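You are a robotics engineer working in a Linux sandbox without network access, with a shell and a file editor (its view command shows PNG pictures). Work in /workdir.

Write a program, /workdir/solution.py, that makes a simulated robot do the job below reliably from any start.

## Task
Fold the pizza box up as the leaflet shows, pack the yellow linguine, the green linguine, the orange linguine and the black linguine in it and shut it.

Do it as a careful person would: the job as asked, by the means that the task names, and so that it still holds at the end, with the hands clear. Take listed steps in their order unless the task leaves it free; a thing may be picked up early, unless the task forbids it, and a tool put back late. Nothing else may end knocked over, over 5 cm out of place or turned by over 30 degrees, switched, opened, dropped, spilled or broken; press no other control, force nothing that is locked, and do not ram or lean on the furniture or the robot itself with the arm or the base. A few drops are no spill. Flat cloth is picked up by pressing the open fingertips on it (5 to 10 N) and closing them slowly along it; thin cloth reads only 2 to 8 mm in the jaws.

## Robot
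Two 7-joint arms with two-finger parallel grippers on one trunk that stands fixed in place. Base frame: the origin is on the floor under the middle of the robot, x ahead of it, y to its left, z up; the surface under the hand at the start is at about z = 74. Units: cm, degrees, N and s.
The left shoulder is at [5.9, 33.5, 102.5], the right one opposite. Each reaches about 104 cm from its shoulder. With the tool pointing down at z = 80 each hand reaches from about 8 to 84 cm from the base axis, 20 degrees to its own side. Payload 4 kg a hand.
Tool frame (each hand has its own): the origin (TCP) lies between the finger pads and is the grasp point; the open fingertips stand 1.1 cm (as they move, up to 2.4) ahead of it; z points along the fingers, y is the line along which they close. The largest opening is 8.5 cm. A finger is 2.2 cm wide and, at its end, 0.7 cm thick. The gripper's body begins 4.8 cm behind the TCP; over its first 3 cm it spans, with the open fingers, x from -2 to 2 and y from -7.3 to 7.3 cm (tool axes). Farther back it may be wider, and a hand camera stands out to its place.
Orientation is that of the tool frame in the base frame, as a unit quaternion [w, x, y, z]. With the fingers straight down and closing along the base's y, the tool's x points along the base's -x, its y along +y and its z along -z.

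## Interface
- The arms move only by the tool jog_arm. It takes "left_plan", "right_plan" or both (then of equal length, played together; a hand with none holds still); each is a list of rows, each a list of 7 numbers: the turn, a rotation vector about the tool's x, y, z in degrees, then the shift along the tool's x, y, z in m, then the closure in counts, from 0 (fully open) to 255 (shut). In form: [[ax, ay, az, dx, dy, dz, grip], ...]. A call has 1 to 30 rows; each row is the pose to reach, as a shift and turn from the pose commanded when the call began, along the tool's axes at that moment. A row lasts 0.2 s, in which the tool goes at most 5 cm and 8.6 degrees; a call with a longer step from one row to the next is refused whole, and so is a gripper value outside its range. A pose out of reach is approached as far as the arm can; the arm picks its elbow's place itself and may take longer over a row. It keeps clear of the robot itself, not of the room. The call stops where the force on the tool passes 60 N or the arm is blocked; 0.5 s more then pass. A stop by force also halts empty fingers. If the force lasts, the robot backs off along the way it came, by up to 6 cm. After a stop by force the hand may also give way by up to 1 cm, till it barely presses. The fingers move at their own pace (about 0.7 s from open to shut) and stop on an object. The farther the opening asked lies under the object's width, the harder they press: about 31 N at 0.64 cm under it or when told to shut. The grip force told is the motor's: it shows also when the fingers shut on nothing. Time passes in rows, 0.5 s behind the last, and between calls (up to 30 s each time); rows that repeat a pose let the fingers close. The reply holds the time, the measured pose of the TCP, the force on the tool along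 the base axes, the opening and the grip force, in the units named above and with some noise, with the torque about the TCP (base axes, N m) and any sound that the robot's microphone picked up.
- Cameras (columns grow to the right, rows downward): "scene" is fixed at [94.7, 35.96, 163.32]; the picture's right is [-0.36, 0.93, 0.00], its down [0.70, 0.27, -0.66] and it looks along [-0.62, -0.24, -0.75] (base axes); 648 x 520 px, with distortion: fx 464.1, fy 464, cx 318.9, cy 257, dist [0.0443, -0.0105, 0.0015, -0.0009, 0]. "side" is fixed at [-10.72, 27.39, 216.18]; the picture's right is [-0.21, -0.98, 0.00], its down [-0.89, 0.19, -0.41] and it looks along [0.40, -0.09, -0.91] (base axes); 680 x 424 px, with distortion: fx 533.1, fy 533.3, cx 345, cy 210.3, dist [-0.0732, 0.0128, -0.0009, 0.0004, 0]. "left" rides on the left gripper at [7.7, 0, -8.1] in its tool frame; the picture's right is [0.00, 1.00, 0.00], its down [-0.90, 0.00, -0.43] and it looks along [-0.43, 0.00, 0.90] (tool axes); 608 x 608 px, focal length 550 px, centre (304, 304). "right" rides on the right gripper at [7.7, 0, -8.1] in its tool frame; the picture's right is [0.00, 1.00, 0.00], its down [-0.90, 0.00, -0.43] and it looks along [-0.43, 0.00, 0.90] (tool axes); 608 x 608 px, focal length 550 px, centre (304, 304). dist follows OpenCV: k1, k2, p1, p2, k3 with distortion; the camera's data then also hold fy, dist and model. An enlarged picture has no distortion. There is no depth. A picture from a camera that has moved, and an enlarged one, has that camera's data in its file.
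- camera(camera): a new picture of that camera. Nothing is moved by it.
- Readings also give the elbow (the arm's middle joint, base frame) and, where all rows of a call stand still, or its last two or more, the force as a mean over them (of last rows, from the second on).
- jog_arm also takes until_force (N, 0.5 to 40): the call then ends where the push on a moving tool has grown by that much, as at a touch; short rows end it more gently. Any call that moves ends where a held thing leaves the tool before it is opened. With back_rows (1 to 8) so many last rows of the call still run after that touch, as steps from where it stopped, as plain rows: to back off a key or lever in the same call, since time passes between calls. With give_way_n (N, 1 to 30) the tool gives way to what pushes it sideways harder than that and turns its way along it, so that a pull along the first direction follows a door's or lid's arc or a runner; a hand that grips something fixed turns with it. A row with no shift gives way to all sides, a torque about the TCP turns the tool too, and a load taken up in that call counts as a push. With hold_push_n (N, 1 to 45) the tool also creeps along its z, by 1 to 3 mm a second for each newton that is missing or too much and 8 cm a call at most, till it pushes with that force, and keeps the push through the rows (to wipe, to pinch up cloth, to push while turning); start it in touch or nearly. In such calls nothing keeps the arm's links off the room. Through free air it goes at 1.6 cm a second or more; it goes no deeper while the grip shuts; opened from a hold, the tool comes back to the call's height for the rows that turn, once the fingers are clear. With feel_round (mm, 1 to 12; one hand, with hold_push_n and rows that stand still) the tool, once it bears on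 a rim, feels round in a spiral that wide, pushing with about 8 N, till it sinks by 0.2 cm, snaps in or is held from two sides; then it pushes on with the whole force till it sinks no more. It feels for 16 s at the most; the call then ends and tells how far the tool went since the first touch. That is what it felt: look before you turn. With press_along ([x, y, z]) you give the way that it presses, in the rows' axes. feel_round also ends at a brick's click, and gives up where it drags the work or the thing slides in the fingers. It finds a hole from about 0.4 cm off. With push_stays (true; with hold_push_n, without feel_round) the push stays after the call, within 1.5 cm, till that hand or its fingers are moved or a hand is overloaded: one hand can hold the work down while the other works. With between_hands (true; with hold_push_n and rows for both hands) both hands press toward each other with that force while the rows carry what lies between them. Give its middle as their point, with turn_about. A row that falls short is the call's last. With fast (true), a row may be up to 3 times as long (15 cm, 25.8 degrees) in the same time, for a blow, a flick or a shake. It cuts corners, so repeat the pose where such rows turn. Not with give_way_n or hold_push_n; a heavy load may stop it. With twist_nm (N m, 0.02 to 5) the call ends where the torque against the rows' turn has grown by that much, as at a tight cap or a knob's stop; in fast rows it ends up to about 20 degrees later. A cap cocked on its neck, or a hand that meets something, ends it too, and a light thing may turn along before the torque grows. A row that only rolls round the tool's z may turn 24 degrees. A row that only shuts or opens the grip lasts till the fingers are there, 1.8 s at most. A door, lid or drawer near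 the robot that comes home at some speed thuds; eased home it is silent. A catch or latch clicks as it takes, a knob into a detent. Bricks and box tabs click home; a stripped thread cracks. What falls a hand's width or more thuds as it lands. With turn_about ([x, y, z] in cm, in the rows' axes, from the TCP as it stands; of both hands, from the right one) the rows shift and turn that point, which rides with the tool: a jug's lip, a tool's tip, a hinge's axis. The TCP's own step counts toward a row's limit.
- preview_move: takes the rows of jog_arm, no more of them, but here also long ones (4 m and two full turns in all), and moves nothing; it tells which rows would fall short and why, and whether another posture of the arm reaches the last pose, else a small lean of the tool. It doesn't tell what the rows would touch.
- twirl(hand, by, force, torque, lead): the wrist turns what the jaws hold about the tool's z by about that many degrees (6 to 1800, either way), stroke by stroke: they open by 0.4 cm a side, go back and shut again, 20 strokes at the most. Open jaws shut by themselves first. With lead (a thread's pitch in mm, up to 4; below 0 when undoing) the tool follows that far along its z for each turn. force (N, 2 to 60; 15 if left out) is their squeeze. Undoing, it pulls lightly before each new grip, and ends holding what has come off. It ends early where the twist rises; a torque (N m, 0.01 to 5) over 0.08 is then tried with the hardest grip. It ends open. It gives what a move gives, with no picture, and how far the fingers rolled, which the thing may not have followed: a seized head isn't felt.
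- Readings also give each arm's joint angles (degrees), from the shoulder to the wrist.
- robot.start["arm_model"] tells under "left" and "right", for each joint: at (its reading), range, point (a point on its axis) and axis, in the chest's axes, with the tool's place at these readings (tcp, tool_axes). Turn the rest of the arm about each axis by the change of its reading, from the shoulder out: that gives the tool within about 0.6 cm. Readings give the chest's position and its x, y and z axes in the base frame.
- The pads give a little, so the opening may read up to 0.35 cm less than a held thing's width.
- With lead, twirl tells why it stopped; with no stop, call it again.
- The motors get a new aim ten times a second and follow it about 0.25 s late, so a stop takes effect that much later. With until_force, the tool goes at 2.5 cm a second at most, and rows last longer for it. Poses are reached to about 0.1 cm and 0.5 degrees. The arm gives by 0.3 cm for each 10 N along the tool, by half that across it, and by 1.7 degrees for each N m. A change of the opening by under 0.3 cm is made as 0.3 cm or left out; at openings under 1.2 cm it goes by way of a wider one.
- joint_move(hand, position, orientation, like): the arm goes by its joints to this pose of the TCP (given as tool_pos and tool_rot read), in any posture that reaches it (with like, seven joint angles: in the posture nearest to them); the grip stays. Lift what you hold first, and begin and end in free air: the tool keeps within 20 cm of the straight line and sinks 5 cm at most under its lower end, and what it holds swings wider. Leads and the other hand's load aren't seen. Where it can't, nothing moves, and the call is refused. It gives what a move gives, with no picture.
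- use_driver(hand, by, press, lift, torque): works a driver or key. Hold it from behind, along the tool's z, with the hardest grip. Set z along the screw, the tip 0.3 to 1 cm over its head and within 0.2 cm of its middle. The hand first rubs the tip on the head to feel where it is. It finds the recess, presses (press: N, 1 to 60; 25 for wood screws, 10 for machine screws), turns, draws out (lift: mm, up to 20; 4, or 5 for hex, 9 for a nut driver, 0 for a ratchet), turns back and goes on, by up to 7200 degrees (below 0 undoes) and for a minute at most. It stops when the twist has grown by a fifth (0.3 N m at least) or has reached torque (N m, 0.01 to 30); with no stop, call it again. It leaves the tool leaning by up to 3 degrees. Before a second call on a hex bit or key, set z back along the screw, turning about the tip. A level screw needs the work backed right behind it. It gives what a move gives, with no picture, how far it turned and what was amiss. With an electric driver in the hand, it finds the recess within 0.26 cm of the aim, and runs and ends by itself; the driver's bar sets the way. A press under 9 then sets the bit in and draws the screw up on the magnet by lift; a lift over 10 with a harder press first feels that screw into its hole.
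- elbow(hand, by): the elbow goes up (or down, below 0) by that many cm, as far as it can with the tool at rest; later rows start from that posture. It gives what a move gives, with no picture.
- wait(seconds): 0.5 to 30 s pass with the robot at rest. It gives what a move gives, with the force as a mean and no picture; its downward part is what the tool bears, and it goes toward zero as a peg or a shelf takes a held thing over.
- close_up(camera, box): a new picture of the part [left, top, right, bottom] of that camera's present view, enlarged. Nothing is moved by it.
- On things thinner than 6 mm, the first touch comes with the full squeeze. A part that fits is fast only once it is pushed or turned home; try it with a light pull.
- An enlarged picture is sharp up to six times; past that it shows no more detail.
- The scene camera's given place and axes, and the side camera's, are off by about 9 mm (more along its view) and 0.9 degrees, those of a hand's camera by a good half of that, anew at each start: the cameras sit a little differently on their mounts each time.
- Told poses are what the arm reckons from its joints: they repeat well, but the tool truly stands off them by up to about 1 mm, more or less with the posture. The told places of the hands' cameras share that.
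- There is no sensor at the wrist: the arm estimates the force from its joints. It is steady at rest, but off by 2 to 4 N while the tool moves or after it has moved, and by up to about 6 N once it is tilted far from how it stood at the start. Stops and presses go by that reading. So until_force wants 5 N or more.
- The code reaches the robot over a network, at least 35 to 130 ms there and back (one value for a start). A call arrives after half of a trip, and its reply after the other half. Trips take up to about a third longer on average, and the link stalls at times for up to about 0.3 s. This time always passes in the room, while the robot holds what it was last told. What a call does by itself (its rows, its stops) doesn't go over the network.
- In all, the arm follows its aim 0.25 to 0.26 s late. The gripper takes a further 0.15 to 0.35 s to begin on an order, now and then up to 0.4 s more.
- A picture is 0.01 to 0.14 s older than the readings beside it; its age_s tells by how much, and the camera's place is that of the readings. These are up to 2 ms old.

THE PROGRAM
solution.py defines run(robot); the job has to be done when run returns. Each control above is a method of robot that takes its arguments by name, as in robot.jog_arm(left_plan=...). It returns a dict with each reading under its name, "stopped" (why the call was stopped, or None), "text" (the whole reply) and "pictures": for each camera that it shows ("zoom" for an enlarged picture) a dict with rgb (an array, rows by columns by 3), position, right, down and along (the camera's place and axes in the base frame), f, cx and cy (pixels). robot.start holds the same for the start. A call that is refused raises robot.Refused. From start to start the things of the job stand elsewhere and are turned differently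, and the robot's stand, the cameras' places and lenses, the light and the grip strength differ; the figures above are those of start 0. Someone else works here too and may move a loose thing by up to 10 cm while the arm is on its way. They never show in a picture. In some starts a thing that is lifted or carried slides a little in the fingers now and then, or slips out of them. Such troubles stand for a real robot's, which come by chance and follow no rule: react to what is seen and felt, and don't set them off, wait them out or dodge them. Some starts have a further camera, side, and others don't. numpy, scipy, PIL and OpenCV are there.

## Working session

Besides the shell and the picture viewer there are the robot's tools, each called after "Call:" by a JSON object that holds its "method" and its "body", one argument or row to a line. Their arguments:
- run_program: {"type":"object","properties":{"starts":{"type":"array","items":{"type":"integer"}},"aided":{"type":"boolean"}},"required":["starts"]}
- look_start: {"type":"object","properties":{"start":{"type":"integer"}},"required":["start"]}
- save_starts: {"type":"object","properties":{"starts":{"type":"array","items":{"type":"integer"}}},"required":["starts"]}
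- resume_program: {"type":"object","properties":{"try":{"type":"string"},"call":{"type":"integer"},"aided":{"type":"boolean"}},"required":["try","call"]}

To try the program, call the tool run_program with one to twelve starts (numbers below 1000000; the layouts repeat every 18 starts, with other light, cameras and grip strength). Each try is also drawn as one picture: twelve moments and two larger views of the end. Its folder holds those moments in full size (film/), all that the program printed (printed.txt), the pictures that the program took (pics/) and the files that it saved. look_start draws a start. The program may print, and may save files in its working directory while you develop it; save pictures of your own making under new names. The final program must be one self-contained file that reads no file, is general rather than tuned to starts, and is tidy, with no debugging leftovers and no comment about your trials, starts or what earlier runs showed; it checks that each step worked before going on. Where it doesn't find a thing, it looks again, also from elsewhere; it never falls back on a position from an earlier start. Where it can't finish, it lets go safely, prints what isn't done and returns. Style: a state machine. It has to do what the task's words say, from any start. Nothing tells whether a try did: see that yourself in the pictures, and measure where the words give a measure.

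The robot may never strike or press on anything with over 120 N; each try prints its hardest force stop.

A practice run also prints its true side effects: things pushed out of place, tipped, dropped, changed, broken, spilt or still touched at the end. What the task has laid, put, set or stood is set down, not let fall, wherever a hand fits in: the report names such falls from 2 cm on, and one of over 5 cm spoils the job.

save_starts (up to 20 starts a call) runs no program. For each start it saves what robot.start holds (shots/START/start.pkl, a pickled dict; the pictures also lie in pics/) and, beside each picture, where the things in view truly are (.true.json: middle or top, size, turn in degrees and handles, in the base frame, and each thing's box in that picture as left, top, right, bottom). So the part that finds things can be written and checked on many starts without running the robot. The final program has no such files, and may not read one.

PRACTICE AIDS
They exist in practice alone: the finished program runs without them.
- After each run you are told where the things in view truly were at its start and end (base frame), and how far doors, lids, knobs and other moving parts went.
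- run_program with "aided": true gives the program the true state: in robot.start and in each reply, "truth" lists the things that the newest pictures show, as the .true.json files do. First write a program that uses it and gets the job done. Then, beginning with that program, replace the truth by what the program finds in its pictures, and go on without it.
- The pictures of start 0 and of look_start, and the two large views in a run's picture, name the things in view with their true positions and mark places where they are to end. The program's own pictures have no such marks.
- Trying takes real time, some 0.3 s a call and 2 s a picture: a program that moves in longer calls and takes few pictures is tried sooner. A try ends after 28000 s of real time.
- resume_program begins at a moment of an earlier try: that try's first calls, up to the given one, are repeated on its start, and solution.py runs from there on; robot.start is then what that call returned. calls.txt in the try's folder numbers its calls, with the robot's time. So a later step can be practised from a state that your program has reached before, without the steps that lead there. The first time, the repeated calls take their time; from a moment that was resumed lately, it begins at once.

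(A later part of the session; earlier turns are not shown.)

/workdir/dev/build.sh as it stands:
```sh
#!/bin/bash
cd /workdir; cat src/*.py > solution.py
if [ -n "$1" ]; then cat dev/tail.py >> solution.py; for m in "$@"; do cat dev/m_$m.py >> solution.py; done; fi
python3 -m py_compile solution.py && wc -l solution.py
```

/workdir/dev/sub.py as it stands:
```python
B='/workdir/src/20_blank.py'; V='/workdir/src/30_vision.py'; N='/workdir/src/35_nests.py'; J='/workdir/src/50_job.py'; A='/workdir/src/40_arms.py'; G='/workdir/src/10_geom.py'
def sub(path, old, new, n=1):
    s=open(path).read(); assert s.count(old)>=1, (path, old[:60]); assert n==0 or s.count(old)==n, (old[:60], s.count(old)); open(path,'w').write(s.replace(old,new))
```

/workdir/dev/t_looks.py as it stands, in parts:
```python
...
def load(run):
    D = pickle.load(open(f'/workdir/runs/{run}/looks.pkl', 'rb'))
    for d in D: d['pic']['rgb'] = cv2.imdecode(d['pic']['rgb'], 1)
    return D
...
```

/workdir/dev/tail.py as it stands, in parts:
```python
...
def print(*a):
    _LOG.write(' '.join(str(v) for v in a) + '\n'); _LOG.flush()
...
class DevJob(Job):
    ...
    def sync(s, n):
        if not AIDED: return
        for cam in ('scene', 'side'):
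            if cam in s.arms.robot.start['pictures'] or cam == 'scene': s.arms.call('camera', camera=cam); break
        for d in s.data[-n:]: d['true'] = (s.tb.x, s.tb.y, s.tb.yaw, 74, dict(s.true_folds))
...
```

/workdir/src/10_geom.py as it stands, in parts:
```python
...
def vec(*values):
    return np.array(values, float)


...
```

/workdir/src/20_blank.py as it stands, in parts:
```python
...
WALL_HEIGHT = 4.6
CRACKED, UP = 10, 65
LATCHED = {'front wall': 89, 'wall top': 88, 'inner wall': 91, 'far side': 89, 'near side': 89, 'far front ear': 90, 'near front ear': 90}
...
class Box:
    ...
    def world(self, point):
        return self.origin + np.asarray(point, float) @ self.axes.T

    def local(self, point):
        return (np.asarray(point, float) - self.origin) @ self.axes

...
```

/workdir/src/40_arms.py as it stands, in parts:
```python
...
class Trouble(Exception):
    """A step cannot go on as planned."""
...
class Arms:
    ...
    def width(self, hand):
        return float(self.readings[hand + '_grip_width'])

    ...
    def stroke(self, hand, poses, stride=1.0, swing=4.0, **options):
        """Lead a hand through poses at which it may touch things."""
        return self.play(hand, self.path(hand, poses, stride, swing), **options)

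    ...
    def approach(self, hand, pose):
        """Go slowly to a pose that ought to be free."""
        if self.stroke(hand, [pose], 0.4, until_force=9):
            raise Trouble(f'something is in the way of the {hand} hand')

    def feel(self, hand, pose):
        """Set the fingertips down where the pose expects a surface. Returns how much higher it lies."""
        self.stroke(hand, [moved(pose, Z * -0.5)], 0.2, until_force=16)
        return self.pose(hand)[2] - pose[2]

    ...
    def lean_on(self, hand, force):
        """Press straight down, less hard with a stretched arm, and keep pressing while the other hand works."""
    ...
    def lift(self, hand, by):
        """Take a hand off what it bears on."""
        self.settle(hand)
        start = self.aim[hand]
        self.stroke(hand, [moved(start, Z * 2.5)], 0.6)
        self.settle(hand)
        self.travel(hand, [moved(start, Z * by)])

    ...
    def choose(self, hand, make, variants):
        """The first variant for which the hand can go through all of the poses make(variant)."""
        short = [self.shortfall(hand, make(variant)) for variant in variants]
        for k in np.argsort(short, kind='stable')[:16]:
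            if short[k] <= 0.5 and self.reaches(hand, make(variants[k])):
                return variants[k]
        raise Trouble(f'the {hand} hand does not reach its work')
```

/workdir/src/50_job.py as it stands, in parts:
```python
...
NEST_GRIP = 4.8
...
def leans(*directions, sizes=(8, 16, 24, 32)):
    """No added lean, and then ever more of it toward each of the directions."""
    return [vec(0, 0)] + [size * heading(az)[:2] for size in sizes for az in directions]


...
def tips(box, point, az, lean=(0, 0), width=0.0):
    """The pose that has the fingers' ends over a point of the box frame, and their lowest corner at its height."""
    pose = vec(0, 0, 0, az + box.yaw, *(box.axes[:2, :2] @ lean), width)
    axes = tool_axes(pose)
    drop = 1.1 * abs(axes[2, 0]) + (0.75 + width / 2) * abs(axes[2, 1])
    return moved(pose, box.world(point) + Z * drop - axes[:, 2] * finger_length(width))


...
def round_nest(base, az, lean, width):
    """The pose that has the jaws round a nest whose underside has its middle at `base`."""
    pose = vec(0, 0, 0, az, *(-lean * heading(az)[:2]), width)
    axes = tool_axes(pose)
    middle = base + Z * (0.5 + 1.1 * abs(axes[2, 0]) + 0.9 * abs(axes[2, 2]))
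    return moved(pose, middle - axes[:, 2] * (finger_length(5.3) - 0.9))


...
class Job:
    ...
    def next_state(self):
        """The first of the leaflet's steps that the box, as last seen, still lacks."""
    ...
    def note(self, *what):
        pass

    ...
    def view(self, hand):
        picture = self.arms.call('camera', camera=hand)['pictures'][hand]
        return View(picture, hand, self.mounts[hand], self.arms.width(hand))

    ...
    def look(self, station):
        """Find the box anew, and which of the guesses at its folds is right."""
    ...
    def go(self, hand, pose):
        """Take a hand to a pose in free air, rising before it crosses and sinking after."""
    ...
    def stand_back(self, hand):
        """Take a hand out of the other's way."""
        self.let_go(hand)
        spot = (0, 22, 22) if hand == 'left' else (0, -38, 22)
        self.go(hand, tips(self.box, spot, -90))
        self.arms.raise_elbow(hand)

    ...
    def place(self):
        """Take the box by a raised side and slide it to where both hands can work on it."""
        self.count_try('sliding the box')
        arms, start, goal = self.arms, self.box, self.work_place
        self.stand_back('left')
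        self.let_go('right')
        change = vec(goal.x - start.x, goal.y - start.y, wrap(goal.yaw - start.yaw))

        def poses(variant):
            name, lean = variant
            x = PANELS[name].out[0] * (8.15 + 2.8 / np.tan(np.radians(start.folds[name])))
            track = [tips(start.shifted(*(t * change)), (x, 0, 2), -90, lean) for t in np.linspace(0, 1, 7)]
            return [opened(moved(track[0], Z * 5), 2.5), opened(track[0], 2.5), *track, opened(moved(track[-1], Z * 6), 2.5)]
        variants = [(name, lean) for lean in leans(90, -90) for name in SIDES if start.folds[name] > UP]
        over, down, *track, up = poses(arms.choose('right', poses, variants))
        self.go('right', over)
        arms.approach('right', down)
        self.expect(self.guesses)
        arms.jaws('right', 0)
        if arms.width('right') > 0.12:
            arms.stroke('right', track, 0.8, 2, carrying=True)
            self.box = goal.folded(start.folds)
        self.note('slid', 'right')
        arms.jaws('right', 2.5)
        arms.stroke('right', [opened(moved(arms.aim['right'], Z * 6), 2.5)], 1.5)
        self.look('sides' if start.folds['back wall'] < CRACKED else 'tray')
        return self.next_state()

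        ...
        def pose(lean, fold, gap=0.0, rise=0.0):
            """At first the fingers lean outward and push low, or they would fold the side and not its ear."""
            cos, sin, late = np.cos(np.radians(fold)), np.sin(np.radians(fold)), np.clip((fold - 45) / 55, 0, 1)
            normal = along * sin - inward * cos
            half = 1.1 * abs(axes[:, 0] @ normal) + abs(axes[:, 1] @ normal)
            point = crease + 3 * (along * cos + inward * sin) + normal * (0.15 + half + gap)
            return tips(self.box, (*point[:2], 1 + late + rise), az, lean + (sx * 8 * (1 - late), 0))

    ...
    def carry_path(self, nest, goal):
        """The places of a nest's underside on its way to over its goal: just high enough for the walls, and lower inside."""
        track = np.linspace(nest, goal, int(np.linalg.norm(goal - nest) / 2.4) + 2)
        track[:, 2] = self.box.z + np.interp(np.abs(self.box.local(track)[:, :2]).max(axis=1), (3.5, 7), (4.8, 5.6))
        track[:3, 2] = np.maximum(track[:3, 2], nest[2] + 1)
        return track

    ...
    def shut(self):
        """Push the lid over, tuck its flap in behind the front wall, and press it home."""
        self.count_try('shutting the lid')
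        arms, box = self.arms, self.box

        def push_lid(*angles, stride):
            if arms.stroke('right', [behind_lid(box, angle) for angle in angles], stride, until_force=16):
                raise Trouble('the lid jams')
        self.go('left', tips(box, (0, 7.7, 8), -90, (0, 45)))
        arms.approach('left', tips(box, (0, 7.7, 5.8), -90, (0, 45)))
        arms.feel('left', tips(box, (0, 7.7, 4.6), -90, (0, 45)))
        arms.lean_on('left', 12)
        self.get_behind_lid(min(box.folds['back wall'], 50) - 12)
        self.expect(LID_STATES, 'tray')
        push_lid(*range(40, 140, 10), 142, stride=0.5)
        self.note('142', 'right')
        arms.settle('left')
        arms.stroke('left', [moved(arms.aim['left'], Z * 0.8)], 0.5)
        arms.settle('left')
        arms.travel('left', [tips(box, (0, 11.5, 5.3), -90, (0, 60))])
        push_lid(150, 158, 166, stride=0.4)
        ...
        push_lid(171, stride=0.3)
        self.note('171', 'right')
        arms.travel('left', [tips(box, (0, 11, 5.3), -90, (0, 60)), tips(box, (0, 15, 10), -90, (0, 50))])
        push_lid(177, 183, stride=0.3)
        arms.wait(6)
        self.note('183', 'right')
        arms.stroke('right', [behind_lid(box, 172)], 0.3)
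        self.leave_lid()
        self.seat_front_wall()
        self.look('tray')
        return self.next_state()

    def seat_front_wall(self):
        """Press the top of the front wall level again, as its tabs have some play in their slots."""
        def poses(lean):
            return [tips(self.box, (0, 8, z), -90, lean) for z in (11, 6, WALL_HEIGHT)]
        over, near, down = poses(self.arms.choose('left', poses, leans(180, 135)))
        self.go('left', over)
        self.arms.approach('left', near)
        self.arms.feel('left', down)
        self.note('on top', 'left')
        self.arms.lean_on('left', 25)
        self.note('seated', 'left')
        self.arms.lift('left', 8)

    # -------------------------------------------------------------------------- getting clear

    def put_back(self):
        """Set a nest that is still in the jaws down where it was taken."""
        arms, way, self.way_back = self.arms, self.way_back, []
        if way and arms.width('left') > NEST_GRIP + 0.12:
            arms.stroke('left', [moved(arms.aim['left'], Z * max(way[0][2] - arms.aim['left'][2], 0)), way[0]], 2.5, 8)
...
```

```bash
cd /workdir && cat src/30_vision.py
```

```text
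# ---------------------------------------------------------------------------------------------- seeing the box

class View:
    """A picture with its camera. `mount` corrects the told camera: a shift and a turn along its own axes."""

    def __init__(self, picture, camera, mount, width=None):
        self.camera = camera
        self.rgb = np.asarray(picture['rgb'], np.float32)
        red, green, blue = np.moveaxis(self.rgb + 6, 2, 0)
        self.tint = np.log(red / blue)
        self.light = np.log((red + green + blue) / 3)
        self.grey = np.percentile(self.tint[::4, ::4], 25)
        self.told = np.asarray(picture['position'], float), np.column_stack([picture[k] for k in ('right', 'down', 'along')])
        self.f = picture['f']
        self.centre = vec(picture['cx'], picture['cy']) - 0.5
        self.set_mount(mount)
        self.free = np.ones(self.tint.shape, np.float32)
        if width is not None:
            rows, columns = np.indices(self.tint.shape)
            aside = np.abs(columns - self.centre[0])
            below = rows - 400 - 3 * width
            self.free *= (below < 0) | (aside < 25 * width - 30 - 0.1 * below) | (aside > 27 * width + 50 + 1.1 * below)

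    def set_mount(self, mount):
        position, axes = self.told
        self.position, self.axes = position + axes @ mount[:3], axes @ turn(mount[3:])

    def project(self, points):
        seen = (points - self.position) @ self.axes
        return self.centre + self.f * seen[..., :2] / np.maximum(seen[..., 2:], 1e-3)

    def rays(self, pixels):
        flat = (pixels - self.centre) / self.f
        return np.concatenate([flat, np.ones_like(flat[..., :1])], axis=-1) @ self.axes.T

    def at_height(self, pixels, z):
        rays = self.rays(pixels)
        return self.position + rays * ((z - self.position[2]) / np.minimum(rays[..., 2:], -1e-3))

    def shows(self, pixels, margin=0):
        return ((pixels >= margin) & (pixels <= vec(*self.tint.shape[::-1]) - 1 - margin)).all(axis=-1)

    @staticmethod
    def sample(image, pixels):
        return cv2.remap(image, pixels.astype(np.float32), None, cv2.INTER_LINEAR, borderMode=cv2.BORDER_REPLICATE)


def first_hit(frames, origin, rays):
    """For each ray, the multiple of it at which it first meets card."""
    R, t = frames
    start = np.einsum('kji,kj->ki', R, origin - t)
    way = np.einsum('kji,nj->kni', R, rays)
    reach = (CARD / 2 - start[:, None, 2]) / np.where(np.abs(way[..., 2]) < 1e-6, 1e-6, way[..., 2])
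    met = label_at(start[:, None] + way * reach[..., None]) == np.arange(len(R))[:, None]
    return np.where(met & (reach > 0), reach, np.inf).min(axis=0)


class Rim:
    """The points of the box's edges that a view can show: those against the table, and those that bare their flutes."""

    def __init__(self, box, view):
        frames = R, t = box.frames()
        pick = np.flatnonzero((RIM_CREASE < 0) | (vec(*box.folds.values())[RIM_CREASE] > 50))
        owner, creased = RIM_OWNER[pick], RIM_CREASE[pick] >= 0
        middle = np.einsum('nij,nj->ni', R[owner], RIM_PLACE[pick]) + t[owner]
        outward = np.einsum('nij,nj->ni', R[owner], RIM_OUT[pick])
        facing = (unit(view.position - middle) * R[owner, :, 2]).sum(axis=1)
        lift = np.sign(facing)[:, None] * CARD / 2
        point = middle + lift * R[owner, :, 2]
        pixel = view.project(point)
        along = np.cross(R[owner, :, 2], outward)
        normal = unit(view.project(point + 0.05 * along) - pixel)[:, ::-1] * (1, -1)
        normal *= np.sign(((view.project(point + 0.05 * outward) - pixel) * normal).sum(axis=1))[:, None]
        cut = np.maximum(((view.project(2 * middle - point) - pixel) * normal).sum(axis=1), 0) * ~creased
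        clear = first_hit(frames, view.position, middle - 0.05 * outward - view.position) > 0.995
        clear &= np.abs((unit(view.position - middle) * along).sum(axis=1)) < 0.8
        beyond = [np.isinf(first_hit(frames, view.position, view.rays(pixel + normal * (cut[:, None] + d)))) for d in (3, 7)]
        skyline = beyond[0] & beyond[1] & (np.abs(facing) > np.where(creased, 0.6, 0.12))
        fluted = (np.abs(RIM_OUT[pick, 0]) > 0.85) & (cut > 3.5)
        keep = clear & (skyline | fluted) & view.shows(pixel, 10)
        keep &= view.sample(view.free, pixel[:, None])[:, 0] > 0.5
        self.owner, self.local = owner[keep], (RIM_PLACE[pick] + lift * Z)[keep]
        self.pixel, self.normal, self.cut = pixel[keep], normal[keep], cut[keep]
        self.skyline, self.fluted, self.view = skyline[keep], fluted[keep], view

    def strips(self, image, steps, sideways):
        """The image round each point, by sideways shift, point and step along the normal."""
        line = self.pixel[:, None] + self.normal[:, None] * steps[..., None]
        across = self.normal[:, None, ::-1] * (1, -1)
        return np.array([self.view.sample(image, line + across * d) for d in sideways])

    def measure(self, window):
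        """How far along its normal the picture shows each point's edge, in pixels; NaN where it shows none."""
        if not len(self.owner):
            return np.zeros(0)
        flutes = self.find_flutes(window)
        return np.where(np.isfinite(flutes), flutes, self.find_steps(window))

    def find_steps(self, window):
        steps = np.arange(-window - 6, window + 20)
        tint, light = (self.strips(image, steps, range(-2, 3)).mean(axis=0) for image in (self.view.tint, self.view.light))
        rows = np.arange(len(tint))[:, None]
        at = np.arange(5, 2 * window + 8)[None]
        far = at + np.minimum(np.round(self.cut).astype(int), 11)[:, None] + 3
        outside = (tint[rows, far] + tint[rows, far + 2]) / 2
        drop = (tint[rows, at - 3] + tint[rows, at - 4]) / 2 - outside
        dark = light[rows, at - 3] - light[rows, far + 2]
        plain = np.abs(light[rows, at - 2] - light[rows, at - 5]) < 0.25
        d_light, d_tint = (v[rows, at - 1] - v[rows, at + 1] for v in (light, tint))
        strength = np.hypot(np.where(self.cut[:, None] > 1.5, np.maximum(d_light, 0), d_light), 1.5 * np.maximum(d_tint, 0))
        onto_table = (drop > 0.18) & (drop < 1.2) & (dark < 1.2) & (outside < self.view.grey + 0.42)
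        return best_peak(strength, plain & (strength > 0.12) & onto_table & self.skyline[:, None])

    def find_flutes(self, window):
        steps = np.arange(-window - 1, window + 2) + self.cut[:, None] / 2
        light = self.strips(self.view.light, steps, range(-10, 11, 2))
        rough = ndimage.gaussian_filter1d(np.abs(np.diff(light, axis=0)).mean(axis=0), 1.5, axis=1)
        warm = self.strips(self.view.tint, steps, range(-10, 11, 4)).mean(axis=0) > self.view.grey + 0.15
        return best_peak(rough, (rough > 0.1) & warm & self.fluted[:, None])


def best_peak(strength, allowed):
    """For each row, how far from its middle the highest allowed peak lies; NaN where there is none."""
    before, here, after = strength[:, :-2], strength[:, 1:-1], strength[:, 2:]
    good = (here >= before) & (here > after) & allowed[:, 1:-1]
    place = np.arange(here.shape[1]) - here.shape[1] // 2 + 0.5 * (before - after) / np.minimum(before - 2 * here + after, -1e-6)
    return np.where(good.any(axis=1), place[np.arange(len(here)), np.argmax(here * good, axis=1)], np.nan)


class Fit(NamedTuple):
    box: Box
    found: int         # the edge points that the pictures confirm
    expected: int      # those that they ought to
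    doubt: float       # how loosely they pin the box down

    def score(self):
        return self.found - 0.5 * (self.expected - self.found)

    @property
    def share(self):
        return self.found / max(self.expected, 100)

    @property
    def sound(self):
        return self.share > 0.6 and self.doubt < 0.05


def fit_box(box, views, free=None, mounts=None, windows=(16, 10, 6, 3, 3)):
    """Fit the box's outline to the views.

    `free` gives the folds that are fitted too, each with its expected spread; `mounts` (camera: correction) are
    improved in place.
    """
    free, cameras = free or {}, list(mounts or ())
    start = np.concatenate([[box.x, box.y, box.yaw], [box.folds[name] for name in free], *[mounts[c] for c in cameras]])
    spread = np.concatenate([[3, 3, 10], list(free.values()), [0.5] * 6 * len(cameras)])
    expected = np.where(np.arange(len(start)) < 3 + len(free), start, 0)

    def unpack(state):
        for k, camera in enumerate(cameras):
            mounts[camera] = state[3 + len(free) + 6 * k:][:6]
        for view in views:
            if view.camera in cameras:
                view.set_mount(mounts[view.camera])
        return Box(*state[:3], box.z, {**box.folds, **dict(zip(free, state[3:]))})

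    def misses(state, rims, offsets):
        R, t = unpack(state).frames()
        return np.concatenate([
            ((rim.view.project(np.einsum('nij,nj->ni', R[rim.owner], rim.local) + t[rim.owner]) - rim.pixel) * rim.normal).sum(axis=1)
            - offset for rim, offset in zip(rims, offsets)])

    state = start.copy()
    for window in windows:
        rims = [Rim(unpack(state), view) for view in views]
        offsets = [rim.measure(window) for rim in rims]
        miss = misses(state, rims, offsets)
        found = np.isfinite(miss)
        slope = np.column_stack([(misses(state + d, rims, offsets) - miss)[found] / 0.01 for d in np.eye(len(state)) * 0.01])
        step = np.zeros(len(state))
        for scale in np.geomspace(window, max(window / 5, 0.7), 6):
            weight = 1 / (1 + ((miss[found] + slope @ step) / scale) ** 2) ** 2
            step = -np.linalg.solve(slope.T @ (slope * weight[:, None]) + np.diag(4 / spread ** 2),
                                    slope.T @ (miss[found] * weight) + 4 * (state - expected) / spread ** 2)
        state = state + step
    close = np.abs(np.nan_to_num(misses(state, rims, offsets), nan=99)) < 1.8
    firmness = slope[close[found], :3].T @ slope[close[found], :3]
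    doubt = np.sqrt(np.diag(np.linalg.inv(firmness + 1e-3 * np.eye(3)))) @ (1, 1, 0.3)
    return Fit(unpack(state), int(close.sum()), len(close), doubt)


class Chart:
    """A grid on the table top, onto which views are laid."""

    def __init__(self, x_range, y_range, z, cell=0.5):
        self.z, self.cell = z, cell
        self.x, self.y = np.meshgrid(np.arange(*x_range, cell), np.arange(*y_range, cell), indexing='ij')

    def lay(self, view, image, height=0.0):
        """The image as seen from above, and which cells the view shows."""
        pixels = view.project(np.stack([self.x, self.y, np.full_like(self.x, self.z + height)], axis=-1))
        blur = max(0.4 * self.cell * view.f / max(view.position[2] - self.z - height, 5), 0.5)
        shown = view.shows(pixels, 2) & (view.sample(view.free, pixels) > 0.99)
        return view.sample(cv2.GaussianBlur(image, (0, 0), blur), pixels), shown

    def stamp(self, polygons, radius):
        """A square patch round the origin with the polygons filled in."""
        half = int(radius / self.cell)
        patch = np.zeros((2 * half + 1,) * 2, np.uint8)
        for polygon in polygons:
            corners = (np.asarray(polygon)[:, 1::-1] / self.cell + half) * 16
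            cv2.fillPoly(patch, [corners.round().astype(np.int32)], 1, shift=4)
        return patch.astype(np.float32)

    @staticmethod
    def correlate(image, patch):
        return cv2.filter2D(image.astype(np.float32), -1, patch.astype(np.float32), borderType=cv2.BORDER_CONSTANT)


def silhouette(box, eye):
    """The panels' shadows on the table, as cast from the eye, about the box's origin."""
    shadows = []
    for panel, R, t in zip(PANELS.values(), *box.frames()):
        corners = np.column_stack([panel.outline, np.full(len(panel.outline), CARD / 2)]) @ R.T + t
        shadows.append(eye + (corners - eye) * (eye[2] - box.z) / np.maximum(eye[2] - corners[:, 2:], 5) - box.origin)
    return shadows


def search_box(box, views, chart, yaws):
    """The place and yaw at which the box's outline best meets the steps of tint in the views."""
    slopes = []
    for view in views:
        tint, shown = chart.lay(view, view.tint, CARD)
        slope = np.array(np.gradient(tint)) * ndimage.binary_erosion(shown)
        slope *= np.minimum(1, 0.15 / np.maximum(np.hypot(*slope), 1e-6))
        slopes.append(ndimage.gaussian_filter(slope, (0, 1, 1)))
    if max(box.folds.values()) < 5:
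        views, slopes = views[:1], [np.sum(slopes, axis=0)]
    best = (-np.inf, box)
    for yaw in yaws:
        turned, score = Box(box.x, box.y, yaw, box.z, box.folds), 0
        for view, slope in zip(views, slopes):
            outline = np.gradient(ndimage.gaussian_filter(chart.stamp(silhouette(turned, view.position), 40), 1))
            score = score + chart.correlate(slope[0], outline[0]) + chart.correlate(slope[1], outline[1])
        cell = np.unravel_index(np.argmax(score), score.shape)
        if score[cell] > best[0]:
            best = score[cell], Box(chart.x[cell], chart.y[cell], yaw, box.z, box.folds)
    return best[1]


def best_fit(box, views, guesses, swing=24):
    """Fit the box with each of the guesses at its folds, and keep the one that the views bear out best.

    Where none fits well at the expected place, the box is searched for round about, turned by up to `swing`.
    """
    starts = [box.folded(guess) for guess in guesses]
    angles = np.array([list(start.folds.values()) for start in starts])
    free = {name: 10 if np.ptp(column) > 5 else 3 for name, column in zip(NAMES, angles.T) if column.max() > 5}

    def fit(start, **options):
        return fit_box(start, views, {name: free[name] for name in free if not (start.latched and name in LATCHED)}, **options)
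    fits = [fit(start) for start in starts]
    if max(fits, key=Fit.score).share < 0.85:
        fits += [fit(start, windows=(7, 5, 3, 3)) for start in starts]
        chart = Chart((box.x - 40, box.x + 40), (box.y - 55, box.y + 55), box.z)
        fits += [fit(search_box(start, views, chart, box.yaw + np.arange(-swing, swing + 1, 3))) for start in starts]
    return max(fits, key=Fit.score)


def lid_gape(box, views):
    """How steeply the lid rises toward the front, from its print as two views show it; None if they don't match."""
    x, along = np.meshgrid(np.arange(-7, 7, 0.12), np.arange(1, 15, 0.12))
    prints = [cv2.GaussianBlur(view.light, (0, 0), 1.2) - cv2.GaussianBlur(view.light, (0, 0), 6) for view in views]

    def match(slope, rise):
        points = box.world(np.stack([x, along * np.cos(np.radians(slope)) - 8.6,
                                     along * np.sin(np.radians(slope)) + WALL_HEIGHT + rise], axis=-1))
        pixels = [view.project(points) for view in views]
        a, b = (View.sample(image, at) for image, at in zip(prints, pixels))
        free = np.all([view.sample(view.free, at) > 0.99 for view, at in zip(views, pixels)], axis=0)
        return float(unit(a[free]) @ unit(b[free]))
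    likeness, slope = max((match(slope, rise), slope) for slope in range(-8, 40) for rise in np.arange(-0.8, 0.9, 0.2))
    return slope if likeness > 0.6 else None


def clutter(box, views, chart):
    """For each cell, 0 where the table is bare or under the box, 1 where it is not, and between where it is unseen."""
    bare, seen = np.zeros((2, *chart.x.shape))
    cells = np.stack([chart.x, chart.y, np.full_like(chart.x, box.z)], axis=-1)
    for view in views:
        (tint, shown), (light, _) = (chart.lay(view, image) for image in (view.tint, view.light))
        covered = np.isfinite(first_hit(box.frames(), view.position, cells.reshape(-1, 3) - view.position)).reshape(shown.shape)
        near = ndimage.distance_transform_edt(~covered) * chart.cell
        beside = shown & (near > 1.5) & (near < 4)
        if not covered.any() or beside.sum() < 50:
            continue
        smooth = cv2.GaussianBlur(view.light, (0, 0), 1.0)
        sharp, _ = chart.lay(view, cv2.dilate(np.hypot(*np.gradient(smooth)), np.ones((5, 5), np.uint8)))
        plain = (np.abs(tint - np.percentile(tint[beside], 35)) < 0.17) & (sharp < 0.07) & (light > np.median(light[beside]) - 1.0)
        bare += shown & (plain | (near < 1.5))
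        seen += shown
    return np.where(seen > 0, bare < 0.5 * seen, 0.2)


def plan_work_place(box, blocked, chart):
    """The place for the box that leaves room for the hands and lies well within their reach."""
    def patch(x0, x1, y0, y1, yaw):
        return chart.stamp([np.array([(x0, y0, 0), (x1, y0, 0), (x1, y1, 0), (x0, y1, 0)]) @ turn(Z * yaw).T], 42)

    def outside(value, low, high):
        return np.maximum(np.maximum(low - value, value - high), 0)

    best = (np.inf, box)
    for yaw in (0, -4, 4, -8, 8):
        room = sum(weight * np.maximum(patch(-13 - more, 16 + more, -33 - more, 14 + more, yaw),
                                       patch(-8 - more, 8 + more, 0, 20.5 + more, yaw))
                   for more, weight in ((0, 1.0), (1.5, 0.2), (3.5, 0.03)))
        cost = chart.correlate(blocked, room) * chart.cell ** 2 + 0.08 * abs(yaw)
        cost += 0.06 * outside(chart.x, 43, 46) ** 2 + 0.02 * outside(chart.y, -20, -14) ** 2
        cost += 0.02 * np.hypot(chart.x - box.x, chart.y - box.y)
        cost += 0.5 * outside(np.hypot(chart.x - 6, chart.y - 28.5), 0, 66) ** 2
        cost[(outside(chart.x, 35, 52) > 0) | (outside(chart.y, -32, 0) > 0)] = np.inf
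        cell = np.unravel_index(np.argmin(cost), cost.shape)
        if cost[cell] < best[0]:
            best = cost[cell], Box(chart.x[cell], chart.y[cell], yaw, box.z, box.folds)
    return best[1]
```

```bash
cd /workdir && ls runs/062_start49/pics | grep -E '^7[0-4][0-9]_.*png' | tr '\n' ' '; python3 -c "
import pickle,numpy as np,cv2
D=pickle.load(open('runs/062_start49/looks.pkl','rb'))
for i,d in enumerate(D):
    if 28<=i<=50: print(i,d['tag'],d['hand'],np.round(d['pic']['position'],0),[np.round(c,1).tolist() for c in d['nests']])
"
```

```text
702_left.png 703_scene.png 706_left.png 709_left.png 712_left.png 715_left.png 718_left.png 721_left.png 730_scene.png 731_left.png 737_left.png 740_right.png 743_right.png 747_left.png 28 find left [ 35. -23. 110.] [[42.5, -25.8, 75.8], [34.4, -11.6, 76.5], [36.5, 21.1, 76.5], [38.5, 12.7, 76.5]]
29 pack left [ 40. -14. 103.] [[42.5, -25.8, 75.8], [34.4, -11.6, 76.5], [36.5, 21.1, 76.5], [38.5, 12.7, 76.5]]
30 pack left [ 32. -14. 103.] [[42.5, -25.8, 75.8], [34.4, -11.6, 76.5], [36.5, 21.1, 76.5], [38.5, 12.7, 76.5]]
31 pack left [ 32.  18. 103.] [[42.5, -25.8, 75.8], [28.8, 18.8, 76.5], [36.5, 21.1, 76.5], [38.5, 12.7, 76.5]]
32 pack left [ 24.  18. 103.] [[42.5, -25.8, 75.8], [28.8, 18.8, 76.5], [36.5, 21.1, 76.5], [38.5, 12.7, 76.5]]
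33 pack left [36. 15. 91.] [[42.5, -25.8, 75.8], [28.8, 18.8, 76.5], [36.5, 21.1, 76.5], [38.5, 12.7, 76.5]]
34 find left [ 46.  14. 122.] [[45.7, -38.7, 75.8], [28.5, 18.8, 76.5], [36.5, 21.1, 76.5], [38.5, 12.7, 76.5]]
35 find right [ 46. -28. 122.] [[45.7, -38.7, 75.8], [28.5, 18.8, 76.5], [36.5, 21.1, 76.5], [38.5, 12.7, 76.5]]
36 find right [ 44. -48. 122.] [[45.7, -38.7, 75.8], [28.5, 18.8, 76.5], [36.5, 21.1, 76.5], [38.5, 12.7, 76.5]]
37 find left [ 50.  -4. 122.] [[45.7, -38.7, 75.8], [28.5, 18.8, 76.5], [36.5, 21.1, 76.5], [38.5, 12.7, 76.5]]
38 find left [ 46. -36. 110.] [[45.7, -38.7, 75.8], [28.5, 18.8, 76.5], [36.5, 21.1, 76.5], [38.5, 12.7, 76.5]]
39 find left [ 38. -37. 110.] [[45.7, -38.7, 75.8], [28.5, 18.8, 76.5], [36.5, 21.1, 76.5], [38.5, 12.7, 76.5]]
40 place left [ 43. -23. 110.] [[42.7, -25.5, 75.8], [28.5, 18.8, 76.5], [36.5, 21.1, 76.5], [38.5, 12.7, 76.5]]
41 find left [ 46.  14. 122.] [[42.7, -25.5, 75.8], [28.5, 18.8, 76.5], [36.5, 21.1, 76.5], [38.5, 12.7, 76.5]]
42 find right [ 46. -28. 122.] [[42.7, -25.5, 75.8], [28.5, 18.8, 76.5], [36.5, 21.1, 76.5], [38.5, 12.7, 76.5]]
43 find right [ 44. -48. 122.] [[42.7, -25.5, 75.8], [28.5, 18.8, 76.5], [36.5, 21.1, 76.5], [38.5, 12.7, 76.5]]
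44 find left [ 50.  -4. 122.] [[42.7, -25.5, 75.8], [28.5, 18.8, 76.5], [36.5, 21.1, 76.5], [38.5, 12.7, 76.5]]
45 find left [ 43. -22. 110.] [[42.7, -25.5, 75.8], [28.5, 18.8, 76.5], [36.5, 21.1, 76.5], [38.5, 12.7, 76.5]]
46 find left [ 35. -22. 110.] [[42.7, -25.5, 75.8], [28.5, 18.8, 76.5], [36.5, 21.1, 76.5], [38.5, 12.7, 76.5]]
47 pack left [ 40. -26. 103.] [[42.7, -25.5, 75.8], [28.5, 18.8, 76.5], [36.5, 21.1, 76.5], [38.5, 12.7, 76.5]]
48 pack left [ 32. -26. 103.] [[42.7, -25.5, 75.8], [28.5, 18.8, 76.5], [36.5, 21.1, 76.5], [38.5, 12.7, 76.5]]
49 pack left [ 46.  22. 122.] [[42.7, -25.5, 75.8], [28.5, 18.8, 76.5], [36.5, 21.1, 76.5], [38.5, 12.7, 76.5]]
50 pack left [ 33.  19. 103.] [[42.7, -25.5, 75.8], [28.5, 18.8, 76.5], [36.5, 21.1, 76.5], [38.5, 12.7, 76.5]]
```

```bash
cd /workdir && cat > dev/m_hang.py <<'EOF'
FIRST, LAST = 'probe', 'done'
RESUME = dict(folds={**LATCHED, 'near back ear': 84, 'far back ear': 83, 'near wing': 83, 'far wing': 83, 'flap': 77, 'back wall': 39}, widths={'left': 4.8, 'right': 0})
MOUNTS = {'left': vec(-0.07, -0.42, 0.52, -0.47, 0.35, -0.07), 'right': vec(-0.47, -0.22, 0.1, 0.23, -0.21, 0.51)}
RealJob = TheJob
class TheJob(RealJob):
    def probe(s):
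        s.mounts = MOUNTS; arms = s.arms
        start = arms.aim['left'].copy()
        def report(tag):
            s.sync(1); s.view('left')
            tcp = arms.pose('left')[:3]
            near = min(s.true_nests, key=lambda c: np.linalg.norm(c - tcp))
            print(tag, f"t={arms.readings['time']:.1f}", np.round(s.tb.local(tcp), 1), 'nest-tcp', np.round(near - tcp, 2), 'w', arms.width('left'), 'box', np.round([s.tb.x, s.tb.y], 1), 'WT', s.true_folds['wall top'])
        report('grip')
        nest = vec(28.9, 18.7, 75); goal = s.box.world((-3.3, -3.3, 0.4))
        track = s.carry_path(nest, goal)
        way = [round_nest(base, az, 0, NEST_GRIP) for base, az in zip(track, np.linspace(start[3], s.box.yaw - 45, len(track)))]
        print('start', np.round(start, 1), np.round(way[0], 1))
        for k in range(0, len(way), 3):
            arms.stroke('left', way[k:k + 3], 2.5, 8, carrying=True); report(f'k{k}')
        return 'done'
EOF
dev/build.sh real hang
```

```text
1793 solution.py
```

Call:
{"method": "resume_program", "body": {
  "try": "062_start49",
  "call": 730,
  "aided": true
}}

```text
start 49: the program ran to its end; ended at 1055 s after 4 calls; force stops 0; side effects: none; picture: runs/063_start49/film.png
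truly, at the start (base frame, cm): pizza box middle [34.5, -23.1, 74.1], turned 180.0 degrees; linguine middle [27.5, 19.0, 76.5], turned -77.0 degrees; pizza box inside top [34.5, -23.2, 74.3], turned 180.0 degrees; linguine middle [29.5, 10.7, 76.5], turned -7.0 degrees; linguine middle [36.5, 21.1, 76.5], turned 63.0 degrees; linguine middle [38.5, 12.8, 76.5], turned 133.0 degrees; pizza box left front ear middle [44.9, -12.1, 74.1], turned to -0.0 degrees (shut 90.0, open 0.0); pizza box left side middle [44.8, -23.1, 74.1], turned to 0.0 degrees (shut 90.0, open 0.0); thumb nut middle [58.5, 25.0, 77.3], turned 90.0 degrees; pizza box leaflet middle [69.1, -33.3, 87.3], turned -85.0 degrees; thumb nut middle [58.5, 31.0, 77.3], turned 90.0 degrees; press spindle middle [65.5, 28.0, 78.2], turned 90.0 degrees; pizza box front wall middle [34.6, -12.2, 74.1], turned to -0.0 degrees (shut 90.0, open 0.0); pizza box wall top middle [34.6, -9.7, 74.1], turned to -0.0 degrees (shut 90.0, open 0.0); press piston middle [50.5, 32.5, 75.4], turned 90.0 degrees; pizza box left back ear middle [44.8, -33.9, 74.1], turned to 0.0 degrees (shut 90.0, open 0.0)
truly, at the end (base frame, cm): pizza box middle [39.1, -22.5, 74.1], turned -178.0 degrees; linguine middle [42.5, -25.9, 75.8], turned -143.0 degrees; pizza box inside top [39.1, -22.7, 74.3], turned -178.0 degrees; linguine middle [26.8, -9.6, 76.5], turned 167.0 degrees; linguine middle [36.5, 21.1, 76.5], turned 63.0 degrees; linguine middle [38.5, 12.7, 76.5], turned 133.0 degrees; pasta nest board middle [33.0, 15.8, 74.5], turned 103.0 degrees; pizza box lid flap middle [39.8, -45.9, 89.0], turned to 79.3 degrees (shut 90.0, open 0.0); press piston middle [50.5, 32.5, 75.4], turned 90.0 degrees; pizza box lid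 middle [39.7, -40.7, 82.2], turned to 2.4 degrees (shut 90.0, open 0.0); pizza box left lid wing middle [47.5, -39.5, 83.6], turned to 84.5 degrees (shut 90.0, open 0.0); pizza box right lid wing middle [31.8, -40.1, 83.6], turned to 83.6 degrees (shut 90.0, open 0.0); thumb nut middle [58.5, 25.0, 77.3], turned 90.0 degrees; thumb nut middle [58.5, 31.0, 77.3], turned 90.0 degrees; press bridge middle [50.0, 44.5, 74.7], turned -90.0 degrees; pizza box wall top middle [38.8, -14.2, 78.5], turned to 75.9 degrees (shut 90.0, open 0.0)
truly, parts that move: pizza box left front ear turns from 90 (shut) to 0 (open) degrees: -0 at the start, -0 to -0 on the way, -0 at the end; pizza box left side turns from 90 (shut) to 0 (open) degrees: 0 at the start, 0 to 89 on the way, 89 at the end; pizza box front wall turns from 90 (shut) to 0 (open) degrees: -0 at the start, -0 to 89.5 on the way, 89.5 at the end; pizza box wall top turns from 90 (shut) to 0 (open) degrees: -0 at the start, -0 to 75.9 on the way, 75.9 at the end; pizza box left back ear turns from 90 (shut) to 0 (open) degrees: 0 at the start, 0 to 84.3 on the way, 84.2 at the end; pizza box lid flap turns from 90 (shut) to 0 (open) degrees: 79.3 at the start, 79.3 to 79.3 on the way, 79.3 at the end; pizza box lid turns from 90 (shut) to 0 (open) degrees: 2.5 at the start, 2.4 to 2.5 on the way, 2.4 at the end; pizza box right side turns from 90 (shut) to 0 (open) degrees: 88.3 at the start, 88.3 to 88.3 on the way, 88.3 at the end
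```

```bash
cd /workdir && cat runs/063_start49/log.txt | cut -c1-250
```

```text
Traceback (most recent call last):
  File "solution.py", line 1737, in run
    if FIRST != 'find': s.resume()
  File "solution.py", line 1731, in resume
    s.box = Box(s.tb.x, s.tb.y, s.tb.yaw, 74, s.true_folds); s.holds.update(RESUME.get('holds', {}))
AttributeError: 'NoneType' object has no attribute 'x'

end #4 t=1055 FS=89 NS=89 FFE=90 NFE=90 FBE=83 NBE=84 FW=89 WT=88 IW=91 BW=39 L=2 FWg=83 NWg=83 F=77
```

```bash
cd /workdir && PYTHONPATH=dev python3 - <<'EOF'
from sub import *
sub(J, "np.abs(self.box.local(track)[:, :2]).max(axis=1), (3.5, 7), (4.8, 5.6))", "np.abs(self.box.local(track)[:, :2]).max(axis=1), (4, 7.5, 9.5), (5, 5.6, 6.4))")
sub(J, """        self.look('sides' if start.folds['back wall'] < CRACKED else 'tray')
        return self.next_state()""", """        if start.folds['back wall'] < CRACKED:
            self.look('sides')
        else:
            self.stand_back('right')
            self.look('tray')
        return self.next_state()""")
sub(J, """        self.go('left', tips(box, (0, 7.7, 8), -90, (0, 45)))
        arms.approach('left', tips(box, (0, 7.7, 5.8), -90, (0, 45)))
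        arms.feel('left', tips(box, (0, 7.7, 4.6), -90, (0, 45)))
        arms.lean_on('left', 12)
""", """        self.press_front_wall(7.7, (0, 45), 12)
""")
sub(J, """        self.seat_front_wall()
        self.look('tray')
        return self.next_state()

    def seat_front_wall(self):
        \"\"\"Press the top of the front wall level again, as its tabs have some play in their slots.\"\"\"
        def poses(lean):
            return [tips(self.box, (0, 8, z), -90, lean) for z in (11, 6, WALL_HEIGHT)]
        over, near, down = poses(self.arms.choose('left', poses, leans(180, 135)))
        self.go('left', over)
        self.arms.approach('left', near)
        self.arms.feel('left', down)
        self.note('on top', 'left')
        self.arms.lean_on('left', 25)
        self.note('seated', 'left')
        self.arms.lift('left', 8)
""", """        self.seat_front_wall()
        self.look('tray')
        return self.next_state()

    def over_front_wall(self, y, lean):
        return [tips(self.box, (0, y, z), -90, lean) for z in (9, 5.8, WALL_HEIGHT)]

    def press_front_wall(self, y, lean, force):
        over, near, down = self.over_front_wall(y, lean)
        self.go('left', over)
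        self.arms.approach('left', near)
        height = self.arms.feel('left', down)
        self.note(f'on top {height:.2f}', 'left')
        if height < -0.42:
            raise Trouble('the front wall is not under the hand')
        self.arms.lean_on('left', force)

    def seat_front_wall(self):
        \"\"\"Press the top of the front wall level again, as its tabs have some play in their slots.\"\"\"
        self.press_front_wall(8, self.arms.choose('left', lambda lean: self.over_front_wall(8, lean), leans(180, 135)), 25)
        self.note('seated', 'left')
        self.arms.lift('left', 8)
""")
EOF
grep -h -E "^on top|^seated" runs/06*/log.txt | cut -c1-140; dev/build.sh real
```

```text
on top #432 t=1419  |l [-0.0,7.9,4.7] F[-1,3,11] w0.0 f29
seated #433 t=1422 WT=85 IW=96 F=86 |l [-0.0,7.9,4.6] F[-3,5,26] w0.0 f29
1779 solution.py
```

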